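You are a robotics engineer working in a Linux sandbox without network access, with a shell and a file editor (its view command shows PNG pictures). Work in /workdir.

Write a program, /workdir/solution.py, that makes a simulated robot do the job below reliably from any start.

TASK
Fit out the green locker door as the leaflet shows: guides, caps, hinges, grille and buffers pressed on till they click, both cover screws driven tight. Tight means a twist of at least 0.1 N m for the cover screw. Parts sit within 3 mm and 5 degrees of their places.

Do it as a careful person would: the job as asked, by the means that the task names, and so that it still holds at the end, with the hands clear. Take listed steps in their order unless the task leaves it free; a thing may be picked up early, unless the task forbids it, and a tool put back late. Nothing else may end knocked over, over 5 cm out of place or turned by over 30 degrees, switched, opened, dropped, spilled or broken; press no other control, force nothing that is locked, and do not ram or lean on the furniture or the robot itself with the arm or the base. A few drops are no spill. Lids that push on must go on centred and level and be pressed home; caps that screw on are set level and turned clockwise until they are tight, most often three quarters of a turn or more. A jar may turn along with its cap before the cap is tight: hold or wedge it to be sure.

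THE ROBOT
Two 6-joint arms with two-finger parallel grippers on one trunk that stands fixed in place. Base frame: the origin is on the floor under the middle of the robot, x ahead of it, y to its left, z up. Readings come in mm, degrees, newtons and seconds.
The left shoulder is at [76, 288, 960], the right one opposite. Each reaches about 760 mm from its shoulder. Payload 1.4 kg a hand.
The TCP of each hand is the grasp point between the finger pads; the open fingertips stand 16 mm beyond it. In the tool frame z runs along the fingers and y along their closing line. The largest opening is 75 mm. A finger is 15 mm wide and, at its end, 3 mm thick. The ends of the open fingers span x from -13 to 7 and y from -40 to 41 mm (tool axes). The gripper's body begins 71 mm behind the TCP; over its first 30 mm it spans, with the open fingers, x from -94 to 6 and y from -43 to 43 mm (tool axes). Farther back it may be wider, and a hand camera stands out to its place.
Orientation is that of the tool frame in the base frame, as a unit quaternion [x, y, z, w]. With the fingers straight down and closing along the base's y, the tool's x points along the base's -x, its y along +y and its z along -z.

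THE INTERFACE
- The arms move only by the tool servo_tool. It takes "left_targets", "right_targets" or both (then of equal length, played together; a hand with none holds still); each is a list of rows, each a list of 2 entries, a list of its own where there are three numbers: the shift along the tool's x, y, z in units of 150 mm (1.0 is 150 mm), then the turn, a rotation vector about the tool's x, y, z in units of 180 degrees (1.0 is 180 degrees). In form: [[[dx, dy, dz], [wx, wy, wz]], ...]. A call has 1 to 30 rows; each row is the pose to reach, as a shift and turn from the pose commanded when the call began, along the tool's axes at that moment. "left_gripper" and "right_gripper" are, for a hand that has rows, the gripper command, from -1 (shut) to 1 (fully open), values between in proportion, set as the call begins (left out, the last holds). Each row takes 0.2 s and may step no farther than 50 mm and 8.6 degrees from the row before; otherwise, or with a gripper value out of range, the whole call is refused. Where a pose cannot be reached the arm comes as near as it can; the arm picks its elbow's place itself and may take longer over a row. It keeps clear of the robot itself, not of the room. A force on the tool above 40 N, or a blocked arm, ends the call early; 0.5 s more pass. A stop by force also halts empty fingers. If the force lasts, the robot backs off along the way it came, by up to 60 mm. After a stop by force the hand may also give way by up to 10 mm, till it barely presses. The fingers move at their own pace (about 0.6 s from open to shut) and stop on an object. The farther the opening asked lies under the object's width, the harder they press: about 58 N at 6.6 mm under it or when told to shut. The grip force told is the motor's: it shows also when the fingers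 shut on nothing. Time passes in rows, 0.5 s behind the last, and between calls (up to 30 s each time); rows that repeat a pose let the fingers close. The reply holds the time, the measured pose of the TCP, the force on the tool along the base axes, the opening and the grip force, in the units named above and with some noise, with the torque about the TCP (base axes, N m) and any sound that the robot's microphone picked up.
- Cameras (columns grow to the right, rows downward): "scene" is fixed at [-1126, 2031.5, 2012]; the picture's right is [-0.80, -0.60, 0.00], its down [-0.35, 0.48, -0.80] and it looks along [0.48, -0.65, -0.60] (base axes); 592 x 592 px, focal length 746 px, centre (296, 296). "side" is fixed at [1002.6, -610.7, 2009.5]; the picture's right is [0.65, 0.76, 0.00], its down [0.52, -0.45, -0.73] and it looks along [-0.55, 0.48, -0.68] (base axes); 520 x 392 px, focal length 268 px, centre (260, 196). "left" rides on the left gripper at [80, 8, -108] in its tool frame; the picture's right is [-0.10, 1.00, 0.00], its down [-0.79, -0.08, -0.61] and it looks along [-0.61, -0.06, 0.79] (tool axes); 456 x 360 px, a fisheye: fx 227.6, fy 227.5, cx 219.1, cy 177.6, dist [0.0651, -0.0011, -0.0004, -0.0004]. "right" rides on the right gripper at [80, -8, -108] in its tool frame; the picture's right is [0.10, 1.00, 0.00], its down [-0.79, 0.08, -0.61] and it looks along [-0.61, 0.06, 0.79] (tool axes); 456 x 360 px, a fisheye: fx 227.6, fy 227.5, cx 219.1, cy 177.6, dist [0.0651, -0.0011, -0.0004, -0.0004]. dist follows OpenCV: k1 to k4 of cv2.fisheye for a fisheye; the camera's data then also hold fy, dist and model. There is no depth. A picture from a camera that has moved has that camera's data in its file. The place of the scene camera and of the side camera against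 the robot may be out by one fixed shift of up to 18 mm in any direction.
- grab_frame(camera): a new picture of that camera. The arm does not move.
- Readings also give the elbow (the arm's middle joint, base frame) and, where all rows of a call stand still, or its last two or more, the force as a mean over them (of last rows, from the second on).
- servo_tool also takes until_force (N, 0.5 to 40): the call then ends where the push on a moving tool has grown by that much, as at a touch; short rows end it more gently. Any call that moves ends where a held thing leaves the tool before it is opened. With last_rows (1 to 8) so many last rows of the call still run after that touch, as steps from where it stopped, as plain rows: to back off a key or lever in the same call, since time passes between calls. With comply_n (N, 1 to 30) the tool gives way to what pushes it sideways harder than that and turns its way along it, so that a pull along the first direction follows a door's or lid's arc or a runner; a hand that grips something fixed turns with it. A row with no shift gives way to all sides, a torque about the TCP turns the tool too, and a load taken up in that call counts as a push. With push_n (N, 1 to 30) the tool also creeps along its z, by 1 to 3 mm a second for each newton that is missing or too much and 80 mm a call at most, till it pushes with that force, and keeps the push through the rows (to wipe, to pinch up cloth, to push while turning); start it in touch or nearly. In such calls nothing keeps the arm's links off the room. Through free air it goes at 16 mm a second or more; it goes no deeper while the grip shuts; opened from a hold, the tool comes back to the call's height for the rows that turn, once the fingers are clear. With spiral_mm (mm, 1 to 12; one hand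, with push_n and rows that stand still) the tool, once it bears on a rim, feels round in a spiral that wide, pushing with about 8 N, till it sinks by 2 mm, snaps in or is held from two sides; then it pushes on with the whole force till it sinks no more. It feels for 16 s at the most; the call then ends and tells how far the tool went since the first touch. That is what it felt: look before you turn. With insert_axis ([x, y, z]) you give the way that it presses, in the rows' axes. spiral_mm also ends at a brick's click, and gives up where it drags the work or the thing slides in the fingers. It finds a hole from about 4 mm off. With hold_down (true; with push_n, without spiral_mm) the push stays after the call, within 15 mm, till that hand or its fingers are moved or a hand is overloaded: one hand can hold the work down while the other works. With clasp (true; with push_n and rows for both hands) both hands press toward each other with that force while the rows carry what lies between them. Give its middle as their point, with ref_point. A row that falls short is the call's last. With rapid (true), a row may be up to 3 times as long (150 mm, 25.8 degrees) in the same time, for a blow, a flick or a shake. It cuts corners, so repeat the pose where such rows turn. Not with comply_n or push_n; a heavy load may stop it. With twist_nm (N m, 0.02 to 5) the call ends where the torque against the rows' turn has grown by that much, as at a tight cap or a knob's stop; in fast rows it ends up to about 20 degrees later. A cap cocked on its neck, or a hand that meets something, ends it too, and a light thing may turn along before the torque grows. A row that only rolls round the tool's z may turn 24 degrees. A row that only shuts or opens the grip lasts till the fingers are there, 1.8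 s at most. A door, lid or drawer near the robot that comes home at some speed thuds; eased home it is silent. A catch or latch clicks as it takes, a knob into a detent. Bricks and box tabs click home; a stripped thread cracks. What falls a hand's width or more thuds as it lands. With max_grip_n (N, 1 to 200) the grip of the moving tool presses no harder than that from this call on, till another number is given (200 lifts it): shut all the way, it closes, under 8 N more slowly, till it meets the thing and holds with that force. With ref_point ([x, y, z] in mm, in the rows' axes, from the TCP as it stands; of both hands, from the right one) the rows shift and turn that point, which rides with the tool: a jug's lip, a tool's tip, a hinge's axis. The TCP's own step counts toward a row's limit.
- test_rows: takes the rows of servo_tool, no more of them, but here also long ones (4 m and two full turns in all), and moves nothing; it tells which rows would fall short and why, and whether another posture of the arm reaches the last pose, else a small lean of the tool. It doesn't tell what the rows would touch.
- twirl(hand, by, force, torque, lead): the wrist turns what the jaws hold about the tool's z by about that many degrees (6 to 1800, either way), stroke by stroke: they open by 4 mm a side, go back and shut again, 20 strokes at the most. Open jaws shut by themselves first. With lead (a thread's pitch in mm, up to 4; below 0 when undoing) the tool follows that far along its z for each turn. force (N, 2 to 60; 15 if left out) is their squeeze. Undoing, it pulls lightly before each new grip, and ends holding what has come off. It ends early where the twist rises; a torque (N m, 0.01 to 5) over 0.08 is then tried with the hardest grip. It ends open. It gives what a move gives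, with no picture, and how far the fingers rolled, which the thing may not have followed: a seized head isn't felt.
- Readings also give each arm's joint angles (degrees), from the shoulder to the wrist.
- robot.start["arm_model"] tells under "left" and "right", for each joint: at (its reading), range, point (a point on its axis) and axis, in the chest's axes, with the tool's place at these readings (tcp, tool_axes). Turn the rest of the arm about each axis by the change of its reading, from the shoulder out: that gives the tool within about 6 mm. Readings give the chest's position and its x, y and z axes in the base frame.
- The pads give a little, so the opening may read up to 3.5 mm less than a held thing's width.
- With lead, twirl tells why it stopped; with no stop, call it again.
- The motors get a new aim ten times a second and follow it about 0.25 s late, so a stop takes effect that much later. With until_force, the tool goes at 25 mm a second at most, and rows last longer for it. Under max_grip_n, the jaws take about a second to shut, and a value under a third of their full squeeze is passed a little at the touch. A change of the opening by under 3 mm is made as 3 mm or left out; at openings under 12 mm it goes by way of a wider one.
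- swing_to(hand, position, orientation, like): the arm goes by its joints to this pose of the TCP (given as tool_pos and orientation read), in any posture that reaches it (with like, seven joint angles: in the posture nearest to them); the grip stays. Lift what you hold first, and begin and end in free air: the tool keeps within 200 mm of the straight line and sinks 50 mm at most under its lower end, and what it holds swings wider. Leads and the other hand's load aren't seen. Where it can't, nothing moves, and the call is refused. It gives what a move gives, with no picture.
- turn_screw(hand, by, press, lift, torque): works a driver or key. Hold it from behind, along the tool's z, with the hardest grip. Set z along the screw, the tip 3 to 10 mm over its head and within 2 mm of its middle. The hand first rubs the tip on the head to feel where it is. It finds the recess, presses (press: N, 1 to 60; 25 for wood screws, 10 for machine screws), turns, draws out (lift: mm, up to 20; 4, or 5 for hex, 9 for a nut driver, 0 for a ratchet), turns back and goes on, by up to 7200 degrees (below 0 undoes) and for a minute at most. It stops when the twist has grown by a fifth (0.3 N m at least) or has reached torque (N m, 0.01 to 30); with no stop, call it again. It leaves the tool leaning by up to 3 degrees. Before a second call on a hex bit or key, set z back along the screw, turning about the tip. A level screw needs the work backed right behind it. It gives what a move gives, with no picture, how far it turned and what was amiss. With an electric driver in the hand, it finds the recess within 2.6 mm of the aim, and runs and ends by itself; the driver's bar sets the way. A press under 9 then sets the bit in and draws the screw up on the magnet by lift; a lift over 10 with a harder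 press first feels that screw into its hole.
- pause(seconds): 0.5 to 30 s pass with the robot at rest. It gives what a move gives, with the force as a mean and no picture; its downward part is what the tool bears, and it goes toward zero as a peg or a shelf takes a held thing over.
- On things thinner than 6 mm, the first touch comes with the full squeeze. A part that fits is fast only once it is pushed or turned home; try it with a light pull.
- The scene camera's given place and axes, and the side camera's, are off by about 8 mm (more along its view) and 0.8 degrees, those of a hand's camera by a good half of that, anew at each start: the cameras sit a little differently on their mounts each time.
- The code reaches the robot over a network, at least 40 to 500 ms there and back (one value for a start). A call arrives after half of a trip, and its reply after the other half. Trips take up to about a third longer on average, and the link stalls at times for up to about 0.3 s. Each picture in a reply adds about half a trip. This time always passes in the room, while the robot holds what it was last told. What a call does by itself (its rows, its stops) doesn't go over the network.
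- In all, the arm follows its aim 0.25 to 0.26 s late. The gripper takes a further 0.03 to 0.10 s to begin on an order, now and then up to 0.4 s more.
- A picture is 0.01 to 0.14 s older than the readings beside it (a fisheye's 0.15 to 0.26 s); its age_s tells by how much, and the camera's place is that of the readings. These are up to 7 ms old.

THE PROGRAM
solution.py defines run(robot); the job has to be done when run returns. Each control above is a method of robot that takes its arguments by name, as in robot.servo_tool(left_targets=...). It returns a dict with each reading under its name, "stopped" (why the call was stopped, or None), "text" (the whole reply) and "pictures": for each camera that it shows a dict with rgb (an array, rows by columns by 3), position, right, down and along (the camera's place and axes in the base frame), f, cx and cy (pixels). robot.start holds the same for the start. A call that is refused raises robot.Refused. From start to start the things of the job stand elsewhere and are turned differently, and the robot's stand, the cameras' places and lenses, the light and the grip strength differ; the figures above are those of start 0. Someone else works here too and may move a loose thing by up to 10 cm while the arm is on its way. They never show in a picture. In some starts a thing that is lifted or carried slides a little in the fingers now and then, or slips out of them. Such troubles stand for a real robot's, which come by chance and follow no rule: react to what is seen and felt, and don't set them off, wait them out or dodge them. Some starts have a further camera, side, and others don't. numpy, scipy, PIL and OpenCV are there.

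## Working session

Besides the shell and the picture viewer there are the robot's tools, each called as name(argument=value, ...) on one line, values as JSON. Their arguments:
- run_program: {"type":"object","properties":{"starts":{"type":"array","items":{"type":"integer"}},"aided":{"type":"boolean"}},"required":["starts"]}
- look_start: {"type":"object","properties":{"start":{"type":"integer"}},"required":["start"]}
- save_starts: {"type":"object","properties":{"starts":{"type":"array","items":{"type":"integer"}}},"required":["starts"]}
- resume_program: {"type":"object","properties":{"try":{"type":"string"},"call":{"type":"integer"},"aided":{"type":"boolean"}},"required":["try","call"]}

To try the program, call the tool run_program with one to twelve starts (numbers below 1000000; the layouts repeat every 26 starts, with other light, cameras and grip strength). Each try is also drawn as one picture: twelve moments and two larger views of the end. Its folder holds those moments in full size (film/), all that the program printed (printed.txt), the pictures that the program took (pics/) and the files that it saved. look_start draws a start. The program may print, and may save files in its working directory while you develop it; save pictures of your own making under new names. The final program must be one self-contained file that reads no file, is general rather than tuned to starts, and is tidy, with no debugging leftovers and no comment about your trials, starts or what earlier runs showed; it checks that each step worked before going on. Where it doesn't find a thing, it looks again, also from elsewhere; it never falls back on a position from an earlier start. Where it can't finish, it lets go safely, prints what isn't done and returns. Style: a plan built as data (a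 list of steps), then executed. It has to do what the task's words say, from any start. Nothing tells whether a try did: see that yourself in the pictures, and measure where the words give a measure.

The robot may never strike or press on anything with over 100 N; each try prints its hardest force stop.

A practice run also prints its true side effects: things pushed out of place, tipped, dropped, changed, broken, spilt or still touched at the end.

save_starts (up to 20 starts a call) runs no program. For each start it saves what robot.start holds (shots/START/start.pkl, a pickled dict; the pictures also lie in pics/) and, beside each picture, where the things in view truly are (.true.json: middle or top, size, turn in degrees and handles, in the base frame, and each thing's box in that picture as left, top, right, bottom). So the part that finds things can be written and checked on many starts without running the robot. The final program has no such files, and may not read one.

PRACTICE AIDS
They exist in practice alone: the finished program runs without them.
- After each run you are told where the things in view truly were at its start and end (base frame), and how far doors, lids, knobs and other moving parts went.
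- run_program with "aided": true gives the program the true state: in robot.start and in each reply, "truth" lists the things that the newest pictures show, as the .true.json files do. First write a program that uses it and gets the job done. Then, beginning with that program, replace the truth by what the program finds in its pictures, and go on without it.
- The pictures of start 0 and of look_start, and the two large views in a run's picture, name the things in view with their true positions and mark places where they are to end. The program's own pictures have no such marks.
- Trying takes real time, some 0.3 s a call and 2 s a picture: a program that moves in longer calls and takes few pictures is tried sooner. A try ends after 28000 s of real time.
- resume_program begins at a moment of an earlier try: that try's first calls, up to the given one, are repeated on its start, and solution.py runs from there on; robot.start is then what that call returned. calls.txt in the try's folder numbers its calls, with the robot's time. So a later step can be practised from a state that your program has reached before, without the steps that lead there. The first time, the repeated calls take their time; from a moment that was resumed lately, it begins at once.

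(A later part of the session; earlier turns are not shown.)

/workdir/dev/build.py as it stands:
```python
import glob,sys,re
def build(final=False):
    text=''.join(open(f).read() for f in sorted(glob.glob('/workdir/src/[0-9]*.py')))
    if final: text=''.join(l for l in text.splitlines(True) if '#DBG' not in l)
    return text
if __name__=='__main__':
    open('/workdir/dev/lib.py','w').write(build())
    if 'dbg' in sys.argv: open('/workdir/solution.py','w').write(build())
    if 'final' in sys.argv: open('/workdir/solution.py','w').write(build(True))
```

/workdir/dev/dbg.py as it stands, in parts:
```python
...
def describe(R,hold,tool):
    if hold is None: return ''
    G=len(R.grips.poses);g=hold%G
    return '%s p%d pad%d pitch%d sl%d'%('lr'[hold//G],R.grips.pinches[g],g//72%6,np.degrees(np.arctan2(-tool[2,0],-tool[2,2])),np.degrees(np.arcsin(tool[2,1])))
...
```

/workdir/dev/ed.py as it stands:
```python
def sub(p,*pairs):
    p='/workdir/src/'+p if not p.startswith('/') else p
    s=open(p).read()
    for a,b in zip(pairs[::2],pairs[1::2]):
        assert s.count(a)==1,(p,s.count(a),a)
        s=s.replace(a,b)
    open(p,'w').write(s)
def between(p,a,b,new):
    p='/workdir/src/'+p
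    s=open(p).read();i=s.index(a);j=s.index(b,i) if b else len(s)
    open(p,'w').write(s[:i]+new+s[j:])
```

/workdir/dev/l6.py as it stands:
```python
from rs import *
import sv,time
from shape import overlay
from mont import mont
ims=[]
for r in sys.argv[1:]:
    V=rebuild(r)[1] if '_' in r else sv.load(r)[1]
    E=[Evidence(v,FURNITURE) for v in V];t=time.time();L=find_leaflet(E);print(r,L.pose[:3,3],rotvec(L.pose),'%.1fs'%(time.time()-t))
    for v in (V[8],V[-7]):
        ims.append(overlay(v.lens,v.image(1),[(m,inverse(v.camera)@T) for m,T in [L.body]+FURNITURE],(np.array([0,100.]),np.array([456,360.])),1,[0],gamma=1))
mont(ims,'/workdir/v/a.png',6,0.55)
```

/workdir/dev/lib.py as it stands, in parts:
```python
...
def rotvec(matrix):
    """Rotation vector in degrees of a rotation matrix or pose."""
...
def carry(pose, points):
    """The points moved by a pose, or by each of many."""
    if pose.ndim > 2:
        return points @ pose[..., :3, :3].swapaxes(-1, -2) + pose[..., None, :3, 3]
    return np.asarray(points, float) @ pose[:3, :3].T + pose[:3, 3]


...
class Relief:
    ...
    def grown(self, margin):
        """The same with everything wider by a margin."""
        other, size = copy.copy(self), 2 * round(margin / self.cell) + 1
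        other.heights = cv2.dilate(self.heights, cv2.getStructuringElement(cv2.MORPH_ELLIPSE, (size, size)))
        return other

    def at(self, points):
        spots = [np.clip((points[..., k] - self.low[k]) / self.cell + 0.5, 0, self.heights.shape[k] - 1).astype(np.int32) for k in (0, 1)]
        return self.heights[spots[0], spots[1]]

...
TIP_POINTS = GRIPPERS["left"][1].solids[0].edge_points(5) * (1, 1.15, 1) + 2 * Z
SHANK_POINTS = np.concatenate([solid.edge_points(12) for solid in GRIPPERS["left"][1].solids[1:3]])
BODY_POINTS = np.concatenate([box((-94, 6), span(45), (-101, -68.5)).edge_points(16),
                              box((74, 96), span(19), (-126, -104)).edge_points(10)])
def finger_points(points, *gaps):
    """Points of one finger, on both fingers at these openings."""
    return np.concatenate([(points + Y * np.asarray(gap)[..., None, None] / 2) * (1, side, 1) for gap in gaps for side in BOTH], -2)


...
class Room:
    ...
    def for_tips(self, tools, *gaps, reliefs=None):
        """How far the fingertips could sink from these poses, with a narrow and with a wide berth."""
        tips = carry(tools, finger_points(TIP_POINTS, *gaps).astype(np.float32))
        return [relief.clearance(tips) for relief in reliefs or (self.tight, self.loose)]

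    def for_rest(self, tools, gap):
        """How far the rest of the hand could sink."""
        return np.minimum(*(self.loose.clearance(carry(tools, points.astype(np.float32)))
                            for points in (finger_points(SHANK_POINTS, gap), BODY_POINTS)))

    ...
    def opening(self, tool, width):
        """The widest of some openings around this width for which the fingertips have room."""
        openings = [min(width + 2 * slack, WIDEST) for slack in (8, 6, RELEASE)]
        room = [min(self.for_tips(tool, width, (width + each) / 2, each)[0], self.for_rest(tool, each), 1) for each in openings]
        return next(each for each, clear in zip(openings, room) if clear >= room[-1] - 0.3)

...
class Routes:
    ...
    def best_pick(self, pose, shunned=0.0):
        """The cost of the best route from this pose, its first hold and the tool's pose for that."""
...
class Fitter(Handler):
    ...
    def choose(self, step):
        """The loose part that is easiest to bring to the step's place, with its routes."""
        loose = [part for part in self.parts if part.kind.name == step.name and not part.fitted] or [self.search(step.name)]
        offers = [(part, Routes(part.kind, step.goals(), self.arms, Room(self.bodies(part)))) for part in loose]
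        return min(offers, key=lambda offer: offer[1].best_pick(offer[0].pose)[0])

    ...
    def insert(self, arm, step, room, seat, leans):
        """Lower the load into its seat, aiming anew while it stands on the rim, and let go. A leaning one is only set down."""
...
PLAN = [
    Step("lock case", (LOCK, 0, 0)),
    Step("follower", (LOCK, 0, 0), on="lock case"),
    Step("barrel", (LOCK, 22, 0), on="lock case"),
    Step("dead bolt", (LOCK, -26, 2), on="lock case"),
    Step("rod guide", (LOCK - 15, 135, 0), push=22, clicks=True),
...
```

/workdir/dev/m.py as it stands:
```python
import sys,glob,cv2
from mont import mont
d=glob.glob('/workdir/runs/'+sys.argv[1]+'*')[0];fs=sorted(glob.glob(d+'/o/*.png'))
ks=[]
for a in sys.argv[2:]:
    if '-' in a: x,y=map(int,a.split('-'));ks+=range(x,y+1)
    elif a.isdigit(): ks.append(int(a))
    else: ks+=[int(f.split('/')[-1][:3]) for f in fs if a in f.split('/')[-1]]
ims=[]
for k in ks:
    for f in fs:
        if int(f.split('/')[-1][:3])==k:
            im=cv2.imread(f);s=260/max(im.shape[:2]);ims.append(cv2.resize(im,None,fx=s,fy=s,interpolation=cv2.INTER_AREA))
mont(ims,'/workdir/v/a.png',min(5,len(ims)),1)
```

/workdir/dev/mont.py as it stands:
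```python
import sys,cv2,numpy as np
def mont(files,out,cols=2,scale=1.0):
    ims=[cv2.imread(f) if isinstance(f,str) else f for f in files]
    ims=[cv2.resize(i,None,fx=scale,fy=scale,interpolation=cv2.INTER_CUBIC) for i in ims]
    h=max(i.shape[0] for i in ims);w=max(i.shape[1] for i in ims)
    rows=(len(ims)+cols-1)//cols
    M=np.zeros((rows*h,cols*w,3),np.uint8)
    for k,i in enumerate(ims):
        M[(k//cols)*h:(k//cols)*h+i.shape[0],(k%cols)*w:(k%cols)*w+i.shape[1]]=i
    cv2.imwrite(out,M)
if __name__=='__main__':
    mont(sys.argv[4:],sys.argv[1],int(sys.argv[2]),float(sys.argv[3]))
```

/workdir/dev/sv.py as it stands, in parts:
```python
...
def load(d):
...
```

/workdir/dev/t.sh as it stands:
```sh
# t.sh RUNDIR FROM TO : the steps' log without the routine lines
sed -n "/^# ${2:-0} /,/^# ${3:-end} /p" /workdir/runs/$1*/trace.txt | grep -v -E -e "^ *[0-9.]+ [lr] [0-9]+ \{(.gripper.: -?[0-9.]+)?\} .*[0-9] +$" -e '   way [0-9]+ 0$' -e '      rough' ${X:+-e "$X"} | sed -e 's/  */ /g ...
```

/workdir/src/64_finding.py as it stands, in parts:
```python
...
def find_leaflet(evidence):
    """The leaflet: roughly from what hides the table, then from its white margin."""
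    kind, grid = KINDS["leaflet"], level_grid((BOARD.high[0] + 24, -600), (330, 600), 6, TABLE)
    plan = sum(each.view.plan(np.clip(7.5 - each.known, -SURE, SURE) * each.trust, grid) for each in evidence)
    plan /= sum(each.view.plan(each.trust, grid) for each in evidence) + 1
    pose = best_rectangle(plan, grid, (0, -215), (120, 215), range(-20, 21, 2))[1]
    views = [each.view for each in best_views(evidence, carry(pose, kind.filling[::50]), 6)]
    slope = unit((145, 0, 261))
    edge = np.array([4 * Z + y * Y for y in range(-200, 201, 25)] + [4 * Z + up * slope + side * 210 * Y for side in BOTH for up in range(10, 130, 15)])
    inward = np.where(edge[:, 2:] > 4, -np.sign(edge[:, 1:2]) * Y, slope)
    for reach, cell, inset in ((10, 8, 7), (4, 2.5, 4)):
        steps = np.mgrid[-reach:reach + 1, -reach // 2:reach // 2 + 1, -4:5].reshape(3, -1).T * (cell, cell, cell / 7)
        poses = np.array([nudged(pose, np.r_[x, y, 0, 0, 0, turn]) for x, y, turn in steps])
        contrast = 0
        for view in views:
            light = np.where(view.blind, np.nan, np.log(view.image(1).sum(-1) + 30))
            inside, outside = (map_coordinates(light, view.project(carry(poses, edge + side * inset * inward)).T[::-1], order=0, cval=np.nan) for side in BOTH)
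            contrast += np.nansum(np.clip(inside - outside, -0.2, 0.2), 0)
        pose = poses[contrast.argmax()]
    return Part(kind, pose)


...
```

View /workdir/v/a.png

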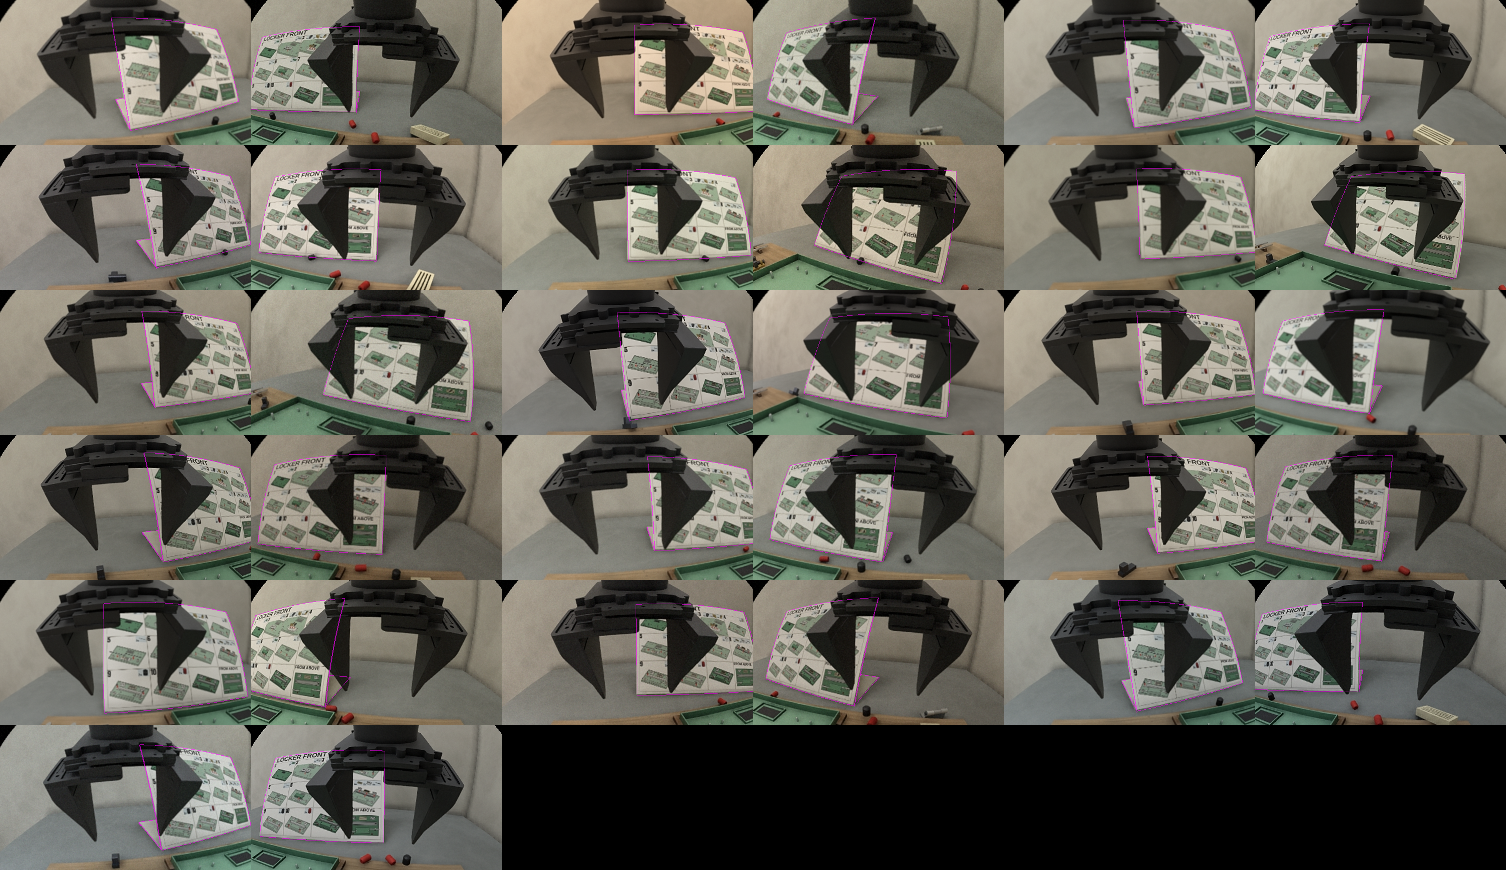

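```bash
cd /workdir/dev; head -c 600 ../src/10_geometry.py | cat -A | head -20; python - <<'EOF'
from ed import sub
sub('64_finding.py','np.mgrid[-reach:reach + 1, -reach // 2:reach // 2 + 1, -4:5]','np.mgrid[-reach:reach + 1, -reach:reach + 1, -5:6]')
EOF
python build.py; OMP_NUM_THREADS=1 python l6.py 025_start12 025_start15 45 | cat -A | cut -c1-100
```

```text
import contextlib$
import copy$
import functools$
import itertools$
from dataclasses import dataclass, field$
$
import cv2$
import numpy as np$
from scipy.linalg import block_diag$
from scipy.ndimage import map_coordinates$
from scipy.sparse.csgraph import connected_components$
from scipy.spatial import ConvexHull$
from scipy.spatial.transform import Rotation$
$
HANDS = ("left", "right")$
SIDE = {"left": 1, "right": -1}$
X, Y, Z = np.eye(3)$
$
$
# ---------------------------------------------------------------- geometry$
025_start12 [209.   37.5 -12. ] [ 0.   0.  10.9] 0.4s$
025_start15 [209.  32. -12.] [  0.    0.  -10.9] 0.4s$
45 [160.  90. -12.] [ 0.   0.  -0.5] 0.4s$
```

```bash
cd /workdir; X='look \[|height|eased|host|  rough|^ +[a-z]+ ?[a-z]* \[' sh dev/t.sh 025_start4 13 15 | cut -c1-130
```

```text
# 13 fit grille call 62 real 190 cpu 76
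 recheck True 370/1.46/2.32 [0.1 0.3 0.1 -0. -0. -0. ] 209/1.38/2.14 p1
 159.9 r 4 {gripper: -1.0} [131.9 -358.8 20.8] F [2.5 -0.8 4. ] g0.0 the force on the tool passed its limit at 40 N (the readings 
 MISHAP the force on the tool passed its limit at 40 N (the readings are from after the stop); the commanded pose is now the measu
 recheck False -51/-0.78/0.17 [1. 0. 0.1 -0. 0. 1.9] -64/-0.81/0.06 p2
 MISHAP the grille does not lie as it did
found grille [168. -357. 3.] 464/1.50/1.53 True
 recheck True 159/1.45/1.25 [0.2 -0.2 -0.2 0. -0. 0.9] p3
 deliver None None
 any place 2.3
 inhand False -16/-0.34/-0.22 [1.2 0.4 0.2 0.6 1.6 -1.8] -49/-0.95/-0.05 [5. 1.3 -7.1 -0.6 -4.6 -2.6] p4
 223.5 r 7 {2.0} [7.2 -102.8 29.8] F [-3.4 -0.4 6.7] g34.6 
 fetch 1.4 [20.4 -83.6 10.5] r p0 pad2 pitch-20 sl0
 recheck False -86/-1.03/0.07 [0.4 1.3 -0.1 0. -0. -0.2] p5
 MISHAP the grille does not lie as it did
found grille [52. -79. 10.] 1121/1.40/2.14 True
 fetch 1.6 [52.3 -78.6 10.4] r p0 pad3 pitch39 sl0
 recheck True 246/1.16/2.25 [-0.1 -0.1 0.2 -0. 0. -0.1] p6
 deliver 2 [75.8 0. 5.3]
 inhand False 125/0.24/1.72 [-0. 0.5 0.6 0.1 -0.3 0.1] 125/0.20/1.76 [-0. -1.2 1.1 0. -0.3 0.1] p7
 287.1 r 10 {5.0} [72.8 -7. 28.9] F [-0.8 -0.5 7.9] g34.8 
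 288.5 r 4 {1.0} [73. -6.9 28.4] F [8.2 -0.8 5.3] g34.8 
 inspect False False 156/0.28/1.76 [-0.2 0.9 1.1 -0.1 -0.2 -0. ] 187/0.23/2.11 [-0.3 -2.2 2.8 -0.2 -0.2 -0.1] p8
 inspect True False 465/0.67/1.90 [-0.1 0.2 1.5 -0.1 -0.3 0. ] 469/0.67/1.91 [-0.1 0.1 1.6 0.1 -0.5 0. ] p9
 323.9 r 8 {4.0} [73.8 0. 37.6] F [-4.8 -2.6 6.7] g25.7 
 324.9 r 2 {5.0} [74.4 0.7 38.3] F [0.6 0.7 1.7] g25.7 
 342.3 r 10 {25.0, spiral_mm: 3} [73.2 -0.7 35.1] F [-0.2 0.6 6.3] g25.4 the right tool went since the first touch: [-0.1, -0.4, 0
 344.5 r 8 {30.0} [69.8 -3.8 22.7] F [-8.7 -0.5 30.3] g25.4 heard: snap
 346.1 r 5 {1.0} [71.6 -1.9 35.6] F [-3.4 -0.2 2.4] g25.4 
 inspect True True 167/0.86/1.76 [-0.1 -0.2 0. -0.1 -0.4 -0. ] 176/0.84/1.87 [-1. -0.2 0.6 -0. -0.3 -0. ] p10
# 14 fit hinge call 171 real 331 cpu 97
 fetch 0.5 [-74.7 -244.7 12.2] r p0 pad2 pitch44 sl0
 recheck True 225/1.41/1.40 [-1.3 -0.1 -0.2 -0. 0. -0.1] 103/1.21/0.47 98/1.23/0.53 148/1.23/0.61 p11
 deliver 0 [75.7 108. 2.8]
 inhand False 128/0.63/1.10 [1.2 0.1 -0.8 0.5 -2.8 0.3] 127/0.63/1.07 [1.8 0.1 -0.9 0.5 -3.2 0.5] p12
 381.2 r 10 {5.0} [87.7 107.2 26.6] F [-6. -1.5 8.5] g57.1 
 383.4 r 8 {22.0} [90.4 105.4 21. ] F [-8. 0.5 23.3] g57.1 
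 385.6 r 8 {30.0} [91.1 105. 16.9] F [-20.5 -5.8 30.6] g57.1 
 387.0 r 4 {1.0} [91.1 107.4 24. ] F [-4. 0.1 1.9] g57.1 
 inspect True False 181/1.35/1.01 [0.3 0.4 0.5 0.1 2.5 -0.2] 190/1.40/0.92 [-1.2 0.4 5. 0. -2.4 -0.5] p13
 MISHAP no fingertip reaches the hinge
 fetch 0.8 [86.9 108.4 14.5] r p0 pad3 pitch45 sl0
 recheck True 171/1.36/1.01 [-0.9 0.1 0.9 0.3 3. 0.4] 125/1.19/0.93 99/1.32/0.56 153/1.31/0.88 p14
 deliver 0 [75.7 108. 2.8]
 inhand False 97/0.58/0.81 [1. 0.3 0.3 0.6 -2.7 -0.2] 49/0.20/0.60 [-3.7 0. -1.8 0.3 3.1 -0. ] p15
 419.2 r 10 {5.0} [85.3 108.2 21.8] F [-8. -5.4 8.4] g57.1 
 421.4 r 8 {22.0} [88.1 105.3 14.8] F [-8.9 -1.4 24.2] g56.9 
 423.6 r 8 {30.0} [88.3 105.5 12.9] F [-13.5 -5.3 31.6] g56.9 
 425.0 r 4 {1.0} [88.4 107.7 19.6] F [-2.6 0.3 2.7] g56.9 
 inspect True False 169/1.33/1.01 [0.3 0.5 0.6 -0.1 2. 0.1] 168/1.38/0.83 [-0.5 0.2 4.8 -0.9 -4. -0.8] p16
 MISHAP no fingertip reaches the hinge
 fetch 0.9 [87. 108.6 14.5] r p0 pad1 pitch45 sl0
 recheck True 174/1.33/0.99 [-1. -0.1 1. -0.1 2.5 0. ] 130/1.20/0.84 106/1.32/0.55 155/1.28/0.80 p17
 deliver 0 [75.7 108. 2.8]
 inhand False 106/0.53/0.99 [1. -0.5 -0.7 -0.7 -4.5 1.3] 114/0.51/1.09 [0.2 -0.6 -0.4 -0.5 -5.5 1.6] p18
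 458.3 r 10 {5.0} [91.6 107.9 27.2] F [0.1 2.4 7.4] g56.2 
 460.5 r 8 {22.0} [92.3 106.2 22.9] F [-7.5 0.8 23.2] g56.2 
 461.9 r 4 {1.0} [92.4 107.1 27.3] F [0.4 2.8 1.9] g56.2 
 inhand False 112/0.87/0.65 [-1.4 -0.1 0.6 0.5 0.5 1.7] 127/0.82/0.89 [-6.1 -0.2 2.4 0.1 1.2 -0. ] p19
 473.3 r 10 {5.0} [89.9 107.6 26.7] F [5.3 4.2 7.6] g56.2 
 475.5 r 8 {22.0} [90. 106.9 21.9] F [-7.1 -2.7 22. ] g56.2 
 476.9 r 4 {1.0} [89.6 109.1 25.8] F [-13.6 -7.2 2.2] g56.2 
 inhand False 144/0.94/1.08 [-0.6 0. 0.4 -0.3 1.1 -1.4] 148/0.92/1.13 [-1.2 0.1 0.7 -0.5 0.2 -1.6] p20
 484.8 r 10 {5.0} [90.9 107.7 26.9] F [-0.9 1. 8.4] g56.2 
 487.0 r 8 {22.0} [91.5 106.9 24.6] F [-6.4 -0.9 23.6] g56.2 
 508.6 r 10 {22.0, spiral_mm: 8} [89.6 106.1 25.7] F [-4.3 -0.8 11.1] g56.2 right hand out of reach, approached as far as the arm 
 509.9 r 4 {1.0} [89.3 106. 26.6] F [3.5 4. 3.3] g56.2 
 inhand False 124/0.98/0.79 [-1.4 -0. 0.6 0.5 1.9 0.7] 126/0.96/0.95 [-3.7 0.1 1.2 0.1 2.9 -0.3] p21
 518.7 r 10 {5.0} [90.8 108.4 25.6] F [-12.8 -6.5 8.1] g56.2 
 520.9 r 8 {22.0} [90.7 108.1 21.6] F [-10.2 -4.1 23.7] g56.2 
 522.3 r 4 {1.0} [90.5 108.6 26.2] F [-14.4 -7.5 2.2] g56.2 
 inhand False 116/0.95/0.83 [-1.3 -0.1 0.7 -0.1 2. 0.1] 107/0.72/0.81 [-0.6 0.1 -0.6 -0.6 -7.9 -1. ] p22
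 530.5 r 10 {5.0} [91.7 108.6 27.9] F [-0.2 0.6 7.4] g56.2 
 532.7 r 8 {22.0} [91.9 107.2 24.1] F [-15.4 -6. 22.8] g56.2 
 549.5 r 10 {22.0, spiral_mm: 8} [89. 108.4 25.3] F [0.9 6.4 11.1] g56.2 right hand out of reach, approached as far as the arm can
 550.9 r 4 {1.0} [88.6 109.4 25.5] F [-3.3 3.4 5.2] g56.2 
 inhand False 90/0.81/0.52 [-1. 0.2 0.7 -0.1 1.1 -0.5] 100/0.79/0.66 [-3.4 0.4 1.4 -0.5 1. -1.8] p23
 563.6 r 10 {5.0} [90.5 109.1 26.3] F [0.6 1.5 8.2] g56.2 
 565.8 r 8 {22.0} [91. 107. 22.5] F [-12.1 -4.1 23.5] g56.2 
 567.2 r 4 {1.0} [90.9 108.8 27. ] F [-3.3 -0.2 1.8] g56.2 
 inhand False 107/0.90/0.73 [-1.4 0. 0.3 -0. 0.3 0.5] 124/0.85/0.97 [-5.2 -0.1 1.4 -0.3 -0.1 -0.9] p24
 576.8 r 10 {5.0} [90.4 106.2 25.1] F [-9.2 -4.6 8.7] g56.2 
 579.0 r 8 {22.0} [90.7 104.7 21.3] F [-11.3 -1.9 22.8] g56.2 
 595.7 r 10 {22.0, spiral_mm: 4} [82. 112.6 23.4] F [-0.6 -2.8 8.9] g56.2 the right tool went since the first touch: [-4.6, 3.4, 2
 597.1 r 4 {1.0} [81.1 112.4 24.6] F [2.8 0.2 6.1] g56.2 
 MISHAP the hinge did not find its seat
 deliver None None
 any place 1.0
 inhand True 99/1.48/0.46 [0.6 0.3 0.9 -0.5 -4.3 0.6] 123/1.46/0.64 [-5. 2. 0.6 -2.6 -13.1 -0.4] p25
 613.6 r 7 {2.0} [-24. -20.3 22.3] F [0.1 0.4 2.1] g56.2 
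 fetch 0.7 [-6. -22.6 14.3] r p0 pad2 pitch44 sl0
 recheck False 41/0.39/0.23 [-0.4 1.1 -0.3 -0. 0. 0.3] 88/0.86/0.74 6/-0.09/0.24 33/0.37/0.05 p26
 MISHAP the hinge does not lie as it did
found hinge [-36. -19. 15.] 586/1.32/1.48 True
 fetch 0.9 [-35.7 -18.9 15. ] r p0 pad1 pitch44 sl0
 recheck True 230/1.34/1.49 [-0.1 0. -0. 0. 0. -0.3] p27
 deliver 0 [75.7 108. 2.8]
 inhand False 124/0.65/1.07 [0.6 0.2 0.1 0.5 -1.6 -0.2] 88/0.47/0.81 [0.6 0.1 -1.7 0.3 -6.3 -0.4] p28
 674.9 r 10 {5.0} [92.2 109.3 29. ] F [3.2 3. 7.8] g56.4 
 677.1 r 8 {22.0} [93.8 106.6 23.6] F [-10. -1.1 23.9] g56.4 
 678.5 r 4 {1.0} [93.3 107.8 28.3] F [1.6 3.6 2.2] g56.4 
 inhand False 118/0.86/0.83 [0.1 -0.1 -0.8 -0.5 -2.2 0.1] 125/0.83/0.93 [1.8 -0.3 -0.7 -0.1 -6.9 0.8] p29
 686.7 r 10 {5.0} [90.6 107.2 27.2] F [2.9 3. 7.4] g56.4 
 689.0 r 8 {22.0} [91.2 105.5 20.8] F [-14.6 -1.6 23.5] g56.4 
 691.2 r 8 {30.0} [91.4 104.8 17.4] F [-13.5 1.1 31. ] g56.4 
 692.6 r 4 {1.0} [90.9 108.1 25.2] F [-9.7 -0.9 6.9] g56.4 
 inhand False 124/0.85/0.89 [-0.3 -0. 0.1 -0.1 0.3 -0.1] 125/0.84/0.94 [-0.7 -0.1 0.2 -0.1 0.6 0.3] p30
 700.8 r 10 {5.0} [91.5 106.7 28.4] F [-7.8 -1.7 7.6] g56.4 
 703.0 r 8 {22.0} [91.4 104.9 22.6] F [-6.4 4.4 23.8] g56.4 
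 719.7 r 10 {22.0, spiral_mm: 4} [90.4 109.2 26.4] F [2.6 5.1 11.4] g56.4 right hand out of reach, approached as far as the arm ca
 721.1 r 4 {1.0} [90.1 109.4 28.5] F [-3.6 0.4 3.8] g56.4 
 inhand False 120/0.83/0.82 [-0.1 0. 0. 0.1 0. -0. ] 94/0.79/0.61 [-2.1 -0.1 -0.5 0.1 7. 0.6] p31
 729.6 r 10 {5.0} [92.4 107.3 28.3] F [-12.9 -4.2 8.3] g56.4 
 731.8 r 8 {22.0} [91.7 106.8 23.1] F [-8.4 0.9 24. ] g56.4 
 733.2 r 4 {1.0} [91. 108.9 28.7] F [-14.5 -5.8 2.9] g56.4 
 inhand False 127/0.84/0.95 [-0.2 -0.1 0.3 0.2 0.5 0.3] 126/0.84/0.98 [-0.8 -0.1 0.1 0.4 2.6 0.8] p32
 743.1 r 10 {5.0} [91.2 106.2 26.4] F [-5.3 -2.7 8.1] g56.4 
 745.3 r 8 {22.0} [91.7 105.2 21.3] F [-5.8 3.9 22.2] g56.4 
 762.0 r 10 {22.0, spiral_mm: 4} [88.4 108.5 20.3] F [-7.3 -4.5 6.8] g56.4 the right tool went since the first touch: [-0.9, -0.3,
 764.2 r 8 {30.0} [87.4 106.8 8.9] F [-16. -7.8 29.4] g56.4 heard: snap
 765.6 r 4 {1.0} [89.3 107.9 19.9] F [-0.7 1.1 0.1] g56.4 
 inspect True True 169/1.26/1.32 [-0.2 0.4 -0.1 -0.1 1.6 0.2] 140/1.24/0.80 [-1.4 0.1 4.6 -2.3 -2.4 0.9] p33
# 15 fit hinge call 430 real 720 cpu 122
```

```bash
cd /workdir/dev; python m.py 025_start4 1-5 12 13 15 18 19 20 22 25 26 28; cd ..;  X='look \[|  rough|^ +[a-z]+ ?[a-z]* \[[-0-9. ]*\] [TF]|inhand' sh dev/t.sh 025_start4 14 15 | grep -E "height|eased|deliver" | head -50 | cut -c1-60 | paste - - -
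```

```text
 eased [0.6 0.6 0.1 0.1 0.2 0.4]	 deliver 0 [75.7 108. 2.8] p12	 eased [-1. -0.4 -1.5 0.4 -2.1 0.1]
 height [3.2 -2.8 -4.9 -0.7 -3.1 -0.5]	 height [3.9 -0.9 -1.9 -0.5 -3.3 0.1]	 eased [-0. -0.1 -1.5 0. 0.2 0.2]
 deliver 0 [75.7 108. 2.8] p15	 eased [-0.6 -0.4 0.4 -0.1 -2. 0.1]	 height [4.4 -3. -8.5 -1.3 -3.3 -1. ]
 height [4.8 -0.4 -3.7 -0.6 -3.3 -0.6]	 eased [0.3 0.1 -3.7 -0.2 -0.1 -0.1]	 deliver 0 [75.7 108. 2.8] p18
 eased [1. -0.1 1.6 0.3 -4.3 0.4]	 height [2.8 -1.8 3.6 -0.1 -4.7 -0. ]	 height [3. -0.9 8. 0.2 -4.7 0.2]
 height [3. 0.5 9.3 0.1 -5. 0.2] p19	 eased [0.5 -0.3 -0.4 0.9 0.3 0.7]	 height [3.8 -1.1 2.5 -0.6 -1.2 1.1]
 height [3.2 1.3 6.5 0.2 -0.8 1.3]	 height [4. 0.5 6.9 0.2 -0.9 1.3] p20	 eased [-0.2 -0.1 1.1 -0. 1.6 -1.1]
 height [0.2 -1.1 7. -0.7 1.3 -0.6]	 height [-1.6 -1.6 7.9 -2.8 0.6 -3.8]	 height [-1.9 -1.6 8.8 -2.7 0.6 -3.9]
 height [-2.4 1. 9.5 -2.7 0.3 -3.7] p21	 eased [0.3 0.6 0.5 0.1 2.3 0.2]	 height [0.5 -0.4 3.7 -1.1 2.1 1.1]
 height [0.3 0.3 8.3 -0.8 2.3 1.1]	 height [0.4 1.5 9.2 -0.7 2.1 1.3] p22	 eased [2.4 1.3 2.8 0.8 1.9 -0.5]
 height [1.6 -0.8 6. -0.7 1.3 -0.8]	 height [-1.6 0.1 7.4 -4.5 2.2 -3.6]	 height [-2. 1.2 7.6 -4.1 2.4 -3.3]
 height [-2. 4.3 9.4 -3.9 2.1 -3.1] p23	 eased [0.3 0.4 -0. -0. 0.7 0. ]	 height [1.4 -1.2 4.2 -2. -0. -0.2]
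 height [1.3 0.6 8.7 -1.4 0. 0.2]	 height [0.8 1.2 9.3 -1.5 0. 0.3] p24	 eased [0.9 0.9 -0. 1.3 0.7 0.4]
 height [2.9 -2.9 2.7 -0. -0.3 -0.1]	 height [-3.7 6.5 3.5 2. -7.4 -4.9]	 height [-4.7 6.2 4.7 1.8 -6.9 -4.8]
 height [-2.1 5.6 8.6 1.9 -7.6 -5.1]	 deliver None None	 eased [-0.5 -0. -0.6 -0.1 0.3 -0.1]
 deliver 0 [75.7 108. 2.8] p28	 eased [1.1 1. 0.4 1. -2.1 0.1]	 height [4.7 -1.3 1.6 -0. -3. -0.3]
 height [4.1 -0. 6.3 0.3 -2.8 -0. ]	 height [4.4 1.4 7.9 0.3 -3.1 0.1] p29	
```

View /workdir/v/a.png

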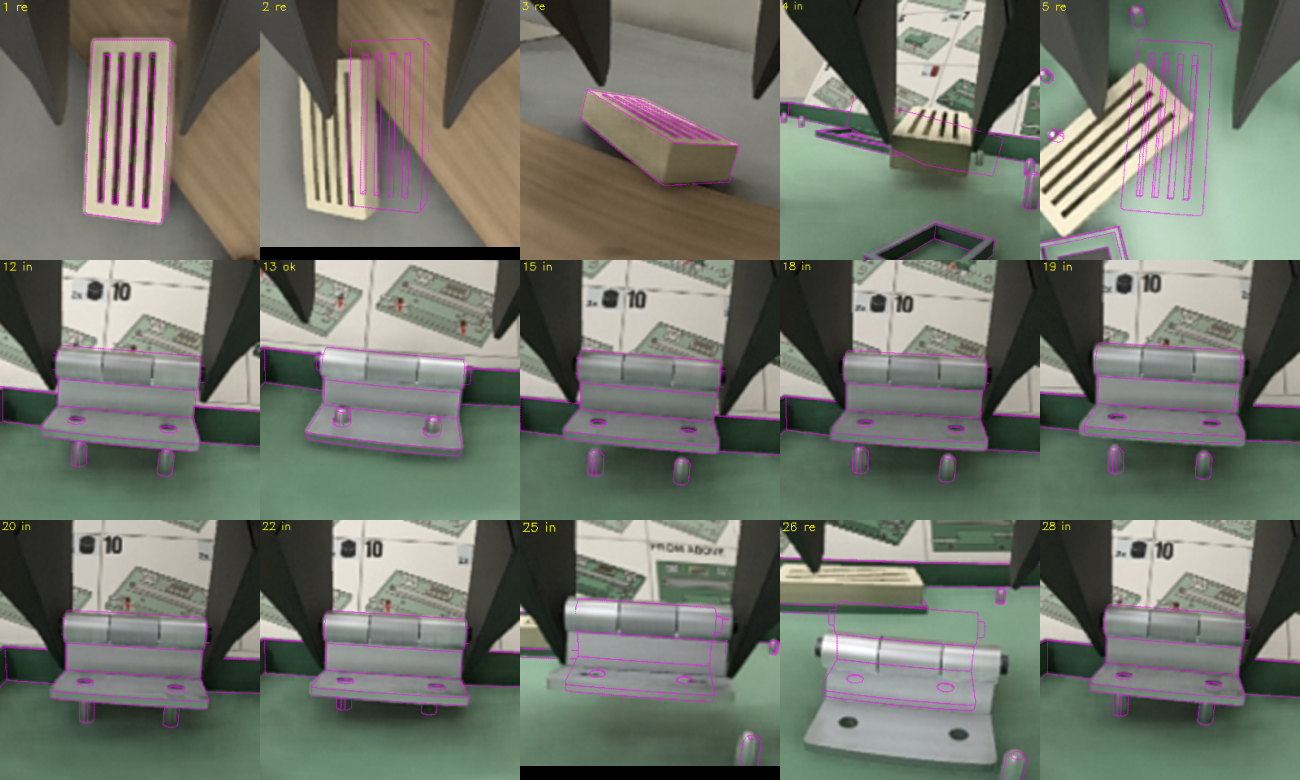

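```bash
cd /workdir; sed -n '/^# 13/,/MISHAP/p' runs/025_start4/trace.txt | sed -e 's/  */ /g' | cut -c1-330 | tail -14;  sed -n '/^# 4 /,/MISHAP/p' runs/025_start12/trace.txt | sed -e 's/  */ /g' | cut -c1-230 | tail -9; grep -n -i "grille\|leaflet" shots/4/*/*scene*.true.json shots/4/*.json 2>/dev/null | head -3 | cut -c1-300
```

```text
 151.0 r 6 {} [ 126.8 -355.1 33.1] F [-11.1 6.4 5.2] Mz -0.07 gap 43.7 0.1 
 151.8 r 1 {} [ 126.3 -355.1 31.8] F [ 6.3 -2.8 5.7] Mz -0.08 gap 43.4 0.1 
 152.5 r 1 {} [ 126.2 -355.7 32.1] F [ 4.3 -2. 7.5] Mz -0.11 gap 43.4 0.0 
 153.3 r 1 {} [ 128.4 -357.2 31.9] F [-7.6 6.3 8.7] Mz -0.23 gap 43.4 0.1 
 154.1 r 1 {} [ 127.8 -356.2 30.8] F [ 5.7 -3.1 11.6] Mz -0.12 gap 43.2 0.0 
 154.9 r 1 {} [ 127.7 -356. 30.3] F [-7.7 4.2 16.5] Mz -0.15 gap 43.4 0.0 
 155.7 r 1 {} [ 127.7 -356.9 30.7] F [-6.8 3.5 19.1] Mz -0.17 gap 43.4 0.0 
 156.4 r 1 {} [ 128.3 -356.1 29.9] F [-5.2 2.2 24.7] Mz -0.24 gap 43.4 0.1 
 157.2 r 1 {} [ 128.3 -356.7 28.9] F [-4.7 1.4 27.5] Mz -0.35 gap 43.4 0.0 
 158.0 r 1 {} [ 127.1 -356.4 25.7] F [-3. 1.8 29.3] Mz -0.43 gap 43.4 0.0 
 158.8 r 1 {} [ 126.9 -356.9 25. ] F [ 0.3 0.8 29.4] Mz -0.46 gap 43.2 0.1 
 eased [-0.5 -0. 1.8 2.5 -0.4 -0.2]
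 159.9 r 4 {'gripper': -1.0} [ 131.9 -358.8 20.8] F [ 2.5 -0.8 4. ] Mz -0.21 gap 0.0 0.0 stopped in row 1 (right hand): the force on the tool passed its limit at 40 N (the readings are from after the 
 MISHAP stopped in row 1 (right hand): the force on the tool passed its limit at 40 N (the readings are from after the stop); the commanded pose is now the measured one
 406.1 l 6 {} [-110.5 274.6 26.3] F [-2.2 -2.1 6.9] Mz 0.21 gap 42.0 0.1 
 406.9 l 1 {} [-110.4 275. 26. ] F [-6.5 -3.3 10.2] Mz 0.2 gap 42.0 0.1 
 407.7 l 1 {} [-110.4 275.1 26.2] F [-5.3 -1.2 14.3] Mz 0.36 gap 41.8 0.1 
 408.4 l 1 {} [-110.1 275.4 26.1] F [-6. -1.3 18.2] Mz 0.32 gap 41.8 0.2 
 409.2 l 1 {} [-110.3 275.2 27.2] F [-5.3 0. 25.4] Mz 0.51 gap 41.6 0.0 
 410.1 l 2 {} [-111.8 274.7 25.1] F [-7.3 1.1 31.2] Mz 0.71 gap 41.4 0.0 
 410.9 l 1 {} [-111.5 274.8 26. ] F [-8.4 2.3 36.3] Mz 0.97 gap 41.2 0.0 
 411.8 l 1 {} [-110.6 274.6 33.5] F [-0.6 1.7 13.4] Mz 0.31 gap 41.8 0.0 stopped in row 1 (left hand): the force on the tool passed its limit at 44 N (the readings are from after the 
 MISHAP stopped in row 1 (left hand): the force on the tool passed its limit at 44 N (the readings are from after the stop); the commanded pose is now the measured one
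```

```bash
cd /workdir; X='look \[|height|eased|host|^ +[a-z]+ ?[a-z]* \[[-0-9. ]*\] [TF]|inhand False|recheck True|any place|\{(1.0|5.0|1.5|2.0|4.0)\}|  rough|push_n.: (1.0|5.0|1.5|2.0|4.0)' W=110 sh dev/t.sh 025_start4 16 end
```

```text
# 16 fit stiffener call 590 real 856 cpu 135
 fetch 0.1 [-162. -0.4 4.5] r p0 pad1 pitch-10 sl0 p49
 deliver 0 [22. 0. 2.8] p50 p51 p52
1068.2 r 10 {8.0, spiral_mm: 8} [22.9 -0.3 41.9] F [8.3 -4.1 11.3] g25.4 the right tool went since the first t p53
 inhand True 328/1.39/0.44 [0.8 -0.1 -0.3 0.6 -3.7 0.6] 398/1.55/1.01 [-0. -2.1 -8.6 -2.4 2.1 1.2] p54
1094.0 r 8 {9.0} [21. -1.6 42.1] F [9.1 -9.9 8.1] g25.4 
1110.8 r 10 {8.0, spiral_mm: 4} [16.7 -4.3 39.7] F [8.7 -5.5 8.9] g25.4 the right tool went since the first to p55
1124.7 r 8 {9.0} [21.7 -1. 40.9] F [8.3 -11.3 9.4] g25.4  p56
1135.3 r 8 {9.0} [21.5 -1.8 40.6] F [0.4 -11.1 9.6] g25.4 
1142.3 r 10 {8.0, spiral_mm: 4} [21.6 -8.5 33.6] F [-1.3 -0.6 2.3] g25.4 it sank and bears again, or is held f
 inspect True False 448/1.68/1.05 [-0.7 0.4 -0. 0.3 0.2 0. ] 456/1.61/1.07 [-0.8 3.1 1.2 0.9 0.8 0. ] p57
# 17 fit push cap call 698 real 1044 cpu 144
 fetch 2.2 [130. -214.1 9.7] r p0 pad5 pitch44 sl0 p58
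 deliver 0 [22. 141.8 4.8] p59
1191.8 r 8 {20.0} [19.8 134.2 18.3] F [-2. -7.1 21.9] g14.9 
1194.0 r 8 {30.0} [17.8 133.9 13.8] F [-2.3 -14.1 29. ] g14.9 
 inspect True True 17/0.95/1.10 [0. 0.5 0.8 -0.4 0.3 0. ] 17/0.96/1.10 [-0.1 3.2 0.2 1. 1. 0. ] p60
# 18 fit push cap call 727 real 1086 cpu 152
 fetch 0.4 [64.9 -220. 9.6] r p0 pad2 pitch-4 sl0 p61
 deliver 0 [22. -141.8 4.8] p62
 inspect True True 37/1.05/2.49 [0. -0.5 0.2 0.4 -0.6 0. ] 40/1.03/2.58 [-0. -0.2 0.9 0.9 -0.5 0. ] p63
# 19 fit buffer call 755 real 1109 cpu 154
 fetch 3.0 [139.3 -258.5 7. ] r p0 pad4 pitch44 sl0
 recheck False -12/-1.38/0.05 [-0.7 -1.2 -0.2 -0. -0. -1.5] -19/-1.30/-0.07 p64
 MISHAP the buffer does not lie as it did
found buffer [168. -260. -5.] 113/0.80/1.84 True
 fetch 4.1 [168.4 -260.2 -5.4] r p0 pad4 pitch44 sl0 p65
 deliver None [-145.4 373.7 6.9] p66
 fetch 1.6 [-138. 387.2 6.7] l p0 pad5 pitch-40 sl0 p67
 deliver 0 [-92. 103. 2.8] p68
1366.3 l 8 {20.0} [-88.8 112.5 15.6] F [-2.7 9.7 21.4] g12.7 heard: snap
 inspect True True 37/0.75/1.64 [-0. 0.1 0.2 0. 0.6 0. ] 38/0.75/1.47 [-0.3 -0.2 0. -2.3 2.4 0. ] p69
# 20 fit buffer call 821 real 1185 cpu 171
 fetch 4.0 [69.9 -307.1 6.7] r p0 pad4 pitch40 sl0 p70
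 deliver None [-168.8 -389.6 6.9]
 inhand True 4/-0.14/0.84 [-0.1 -1.2 0.3 -2.8 0.6 -0.4] 9/-0.20/1.40 [0.6 3.2 1. -7.2 2.5 2. ] p71
 fetch 1.6 [-172.7 -398.8 6.7] r p1 pad3 pitch-39 sl0 p72
 deliver 0 [-92. -103. 2.8] p73
 inspect True True 24/0.56/2.06 [0.1 0.1 -0. 0.3 -0.4 0. ] 24/0.63/2.09 [2.5 0.3 -0.7 0.8 -2. 0. ] p74
# end real 1239 cpu 181
```

```bash
cd /tmp; cat > /workdir/dev/c1.py <<'EOF'
import sys; sys.path.insert(0,'/workdir/dev')
import lib,dbg,pickle,glob
from lib import *
for r,k in zip(sys.argv[1::2],sys.argv[2::2]):
    f,k,n=pickle.load(open(glob.glob('/workdir/runs/%s*/state%02d.pkl'%(r,int(k)))[0],'rb'))
    part,R=f.choose(PLAN[k]);c,h,tool=R.best_pick(part.pose);G=R.grips;w=G.widths[h%len(G.poses)];room=R.room
    print(r,c,dbg.describe(R,h,tool),'part',part.centre,rotvec(part.pose),part.level,'tool',tool[:3,3],'z',tool[:3,2],'y',tool[:3,1])
    op=room.opening(tool,w);print(' open',op,'tips',room.for_tips(tool,op),'rest',room.for_rest(tool,op))
    for nm,P in(('tips',finger_points(TIP_POINTS,op)),('shank',finger_points(SHANK_POINTS,op)),('body',BODY_POINTS)):
        Q=carry(tool,P);d=Q[:,2]-room.grown if 0 else Q[:,2]-room.exact.grown(10).at(Q);i=d.argmin();print(' ',nm,d[i],P[i],Q[i])
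    for p in f.parts:
        if np.linalg.norm(p.centre-part.centre)<130: print('   ',p.kind.name,p.centre)
EOF
python /workdir/dev/c1.py 025_start4 13 025_start12 4; cd /workdir/dev; python m.py 025_start12 17-22; grep -n "pic" ../runs/025_start12/trace.txt | sed -n 17,22p
```

```text
494:   pic 17 call 223
501:   pic 18 call 227
509:   pic 19 call 230
526:   pic 20 call 242
541:   pic 21 call 253
562:   pic 22 call 269Traceback (most recent call last):
  File "/workdir/dev/c1.py", line 6, in <module>
    part,R=f.choose(PLAN[k]);c,h,tool=R.best_pick(part.pose);G=R.grips;w=G.widths[h%len(G.poses)];room=R.room
                                                                                  ~^~~~~~~~~~~~~
TypeError: unsupported operand type(s) for %: 'NoneType' and 'int'
```

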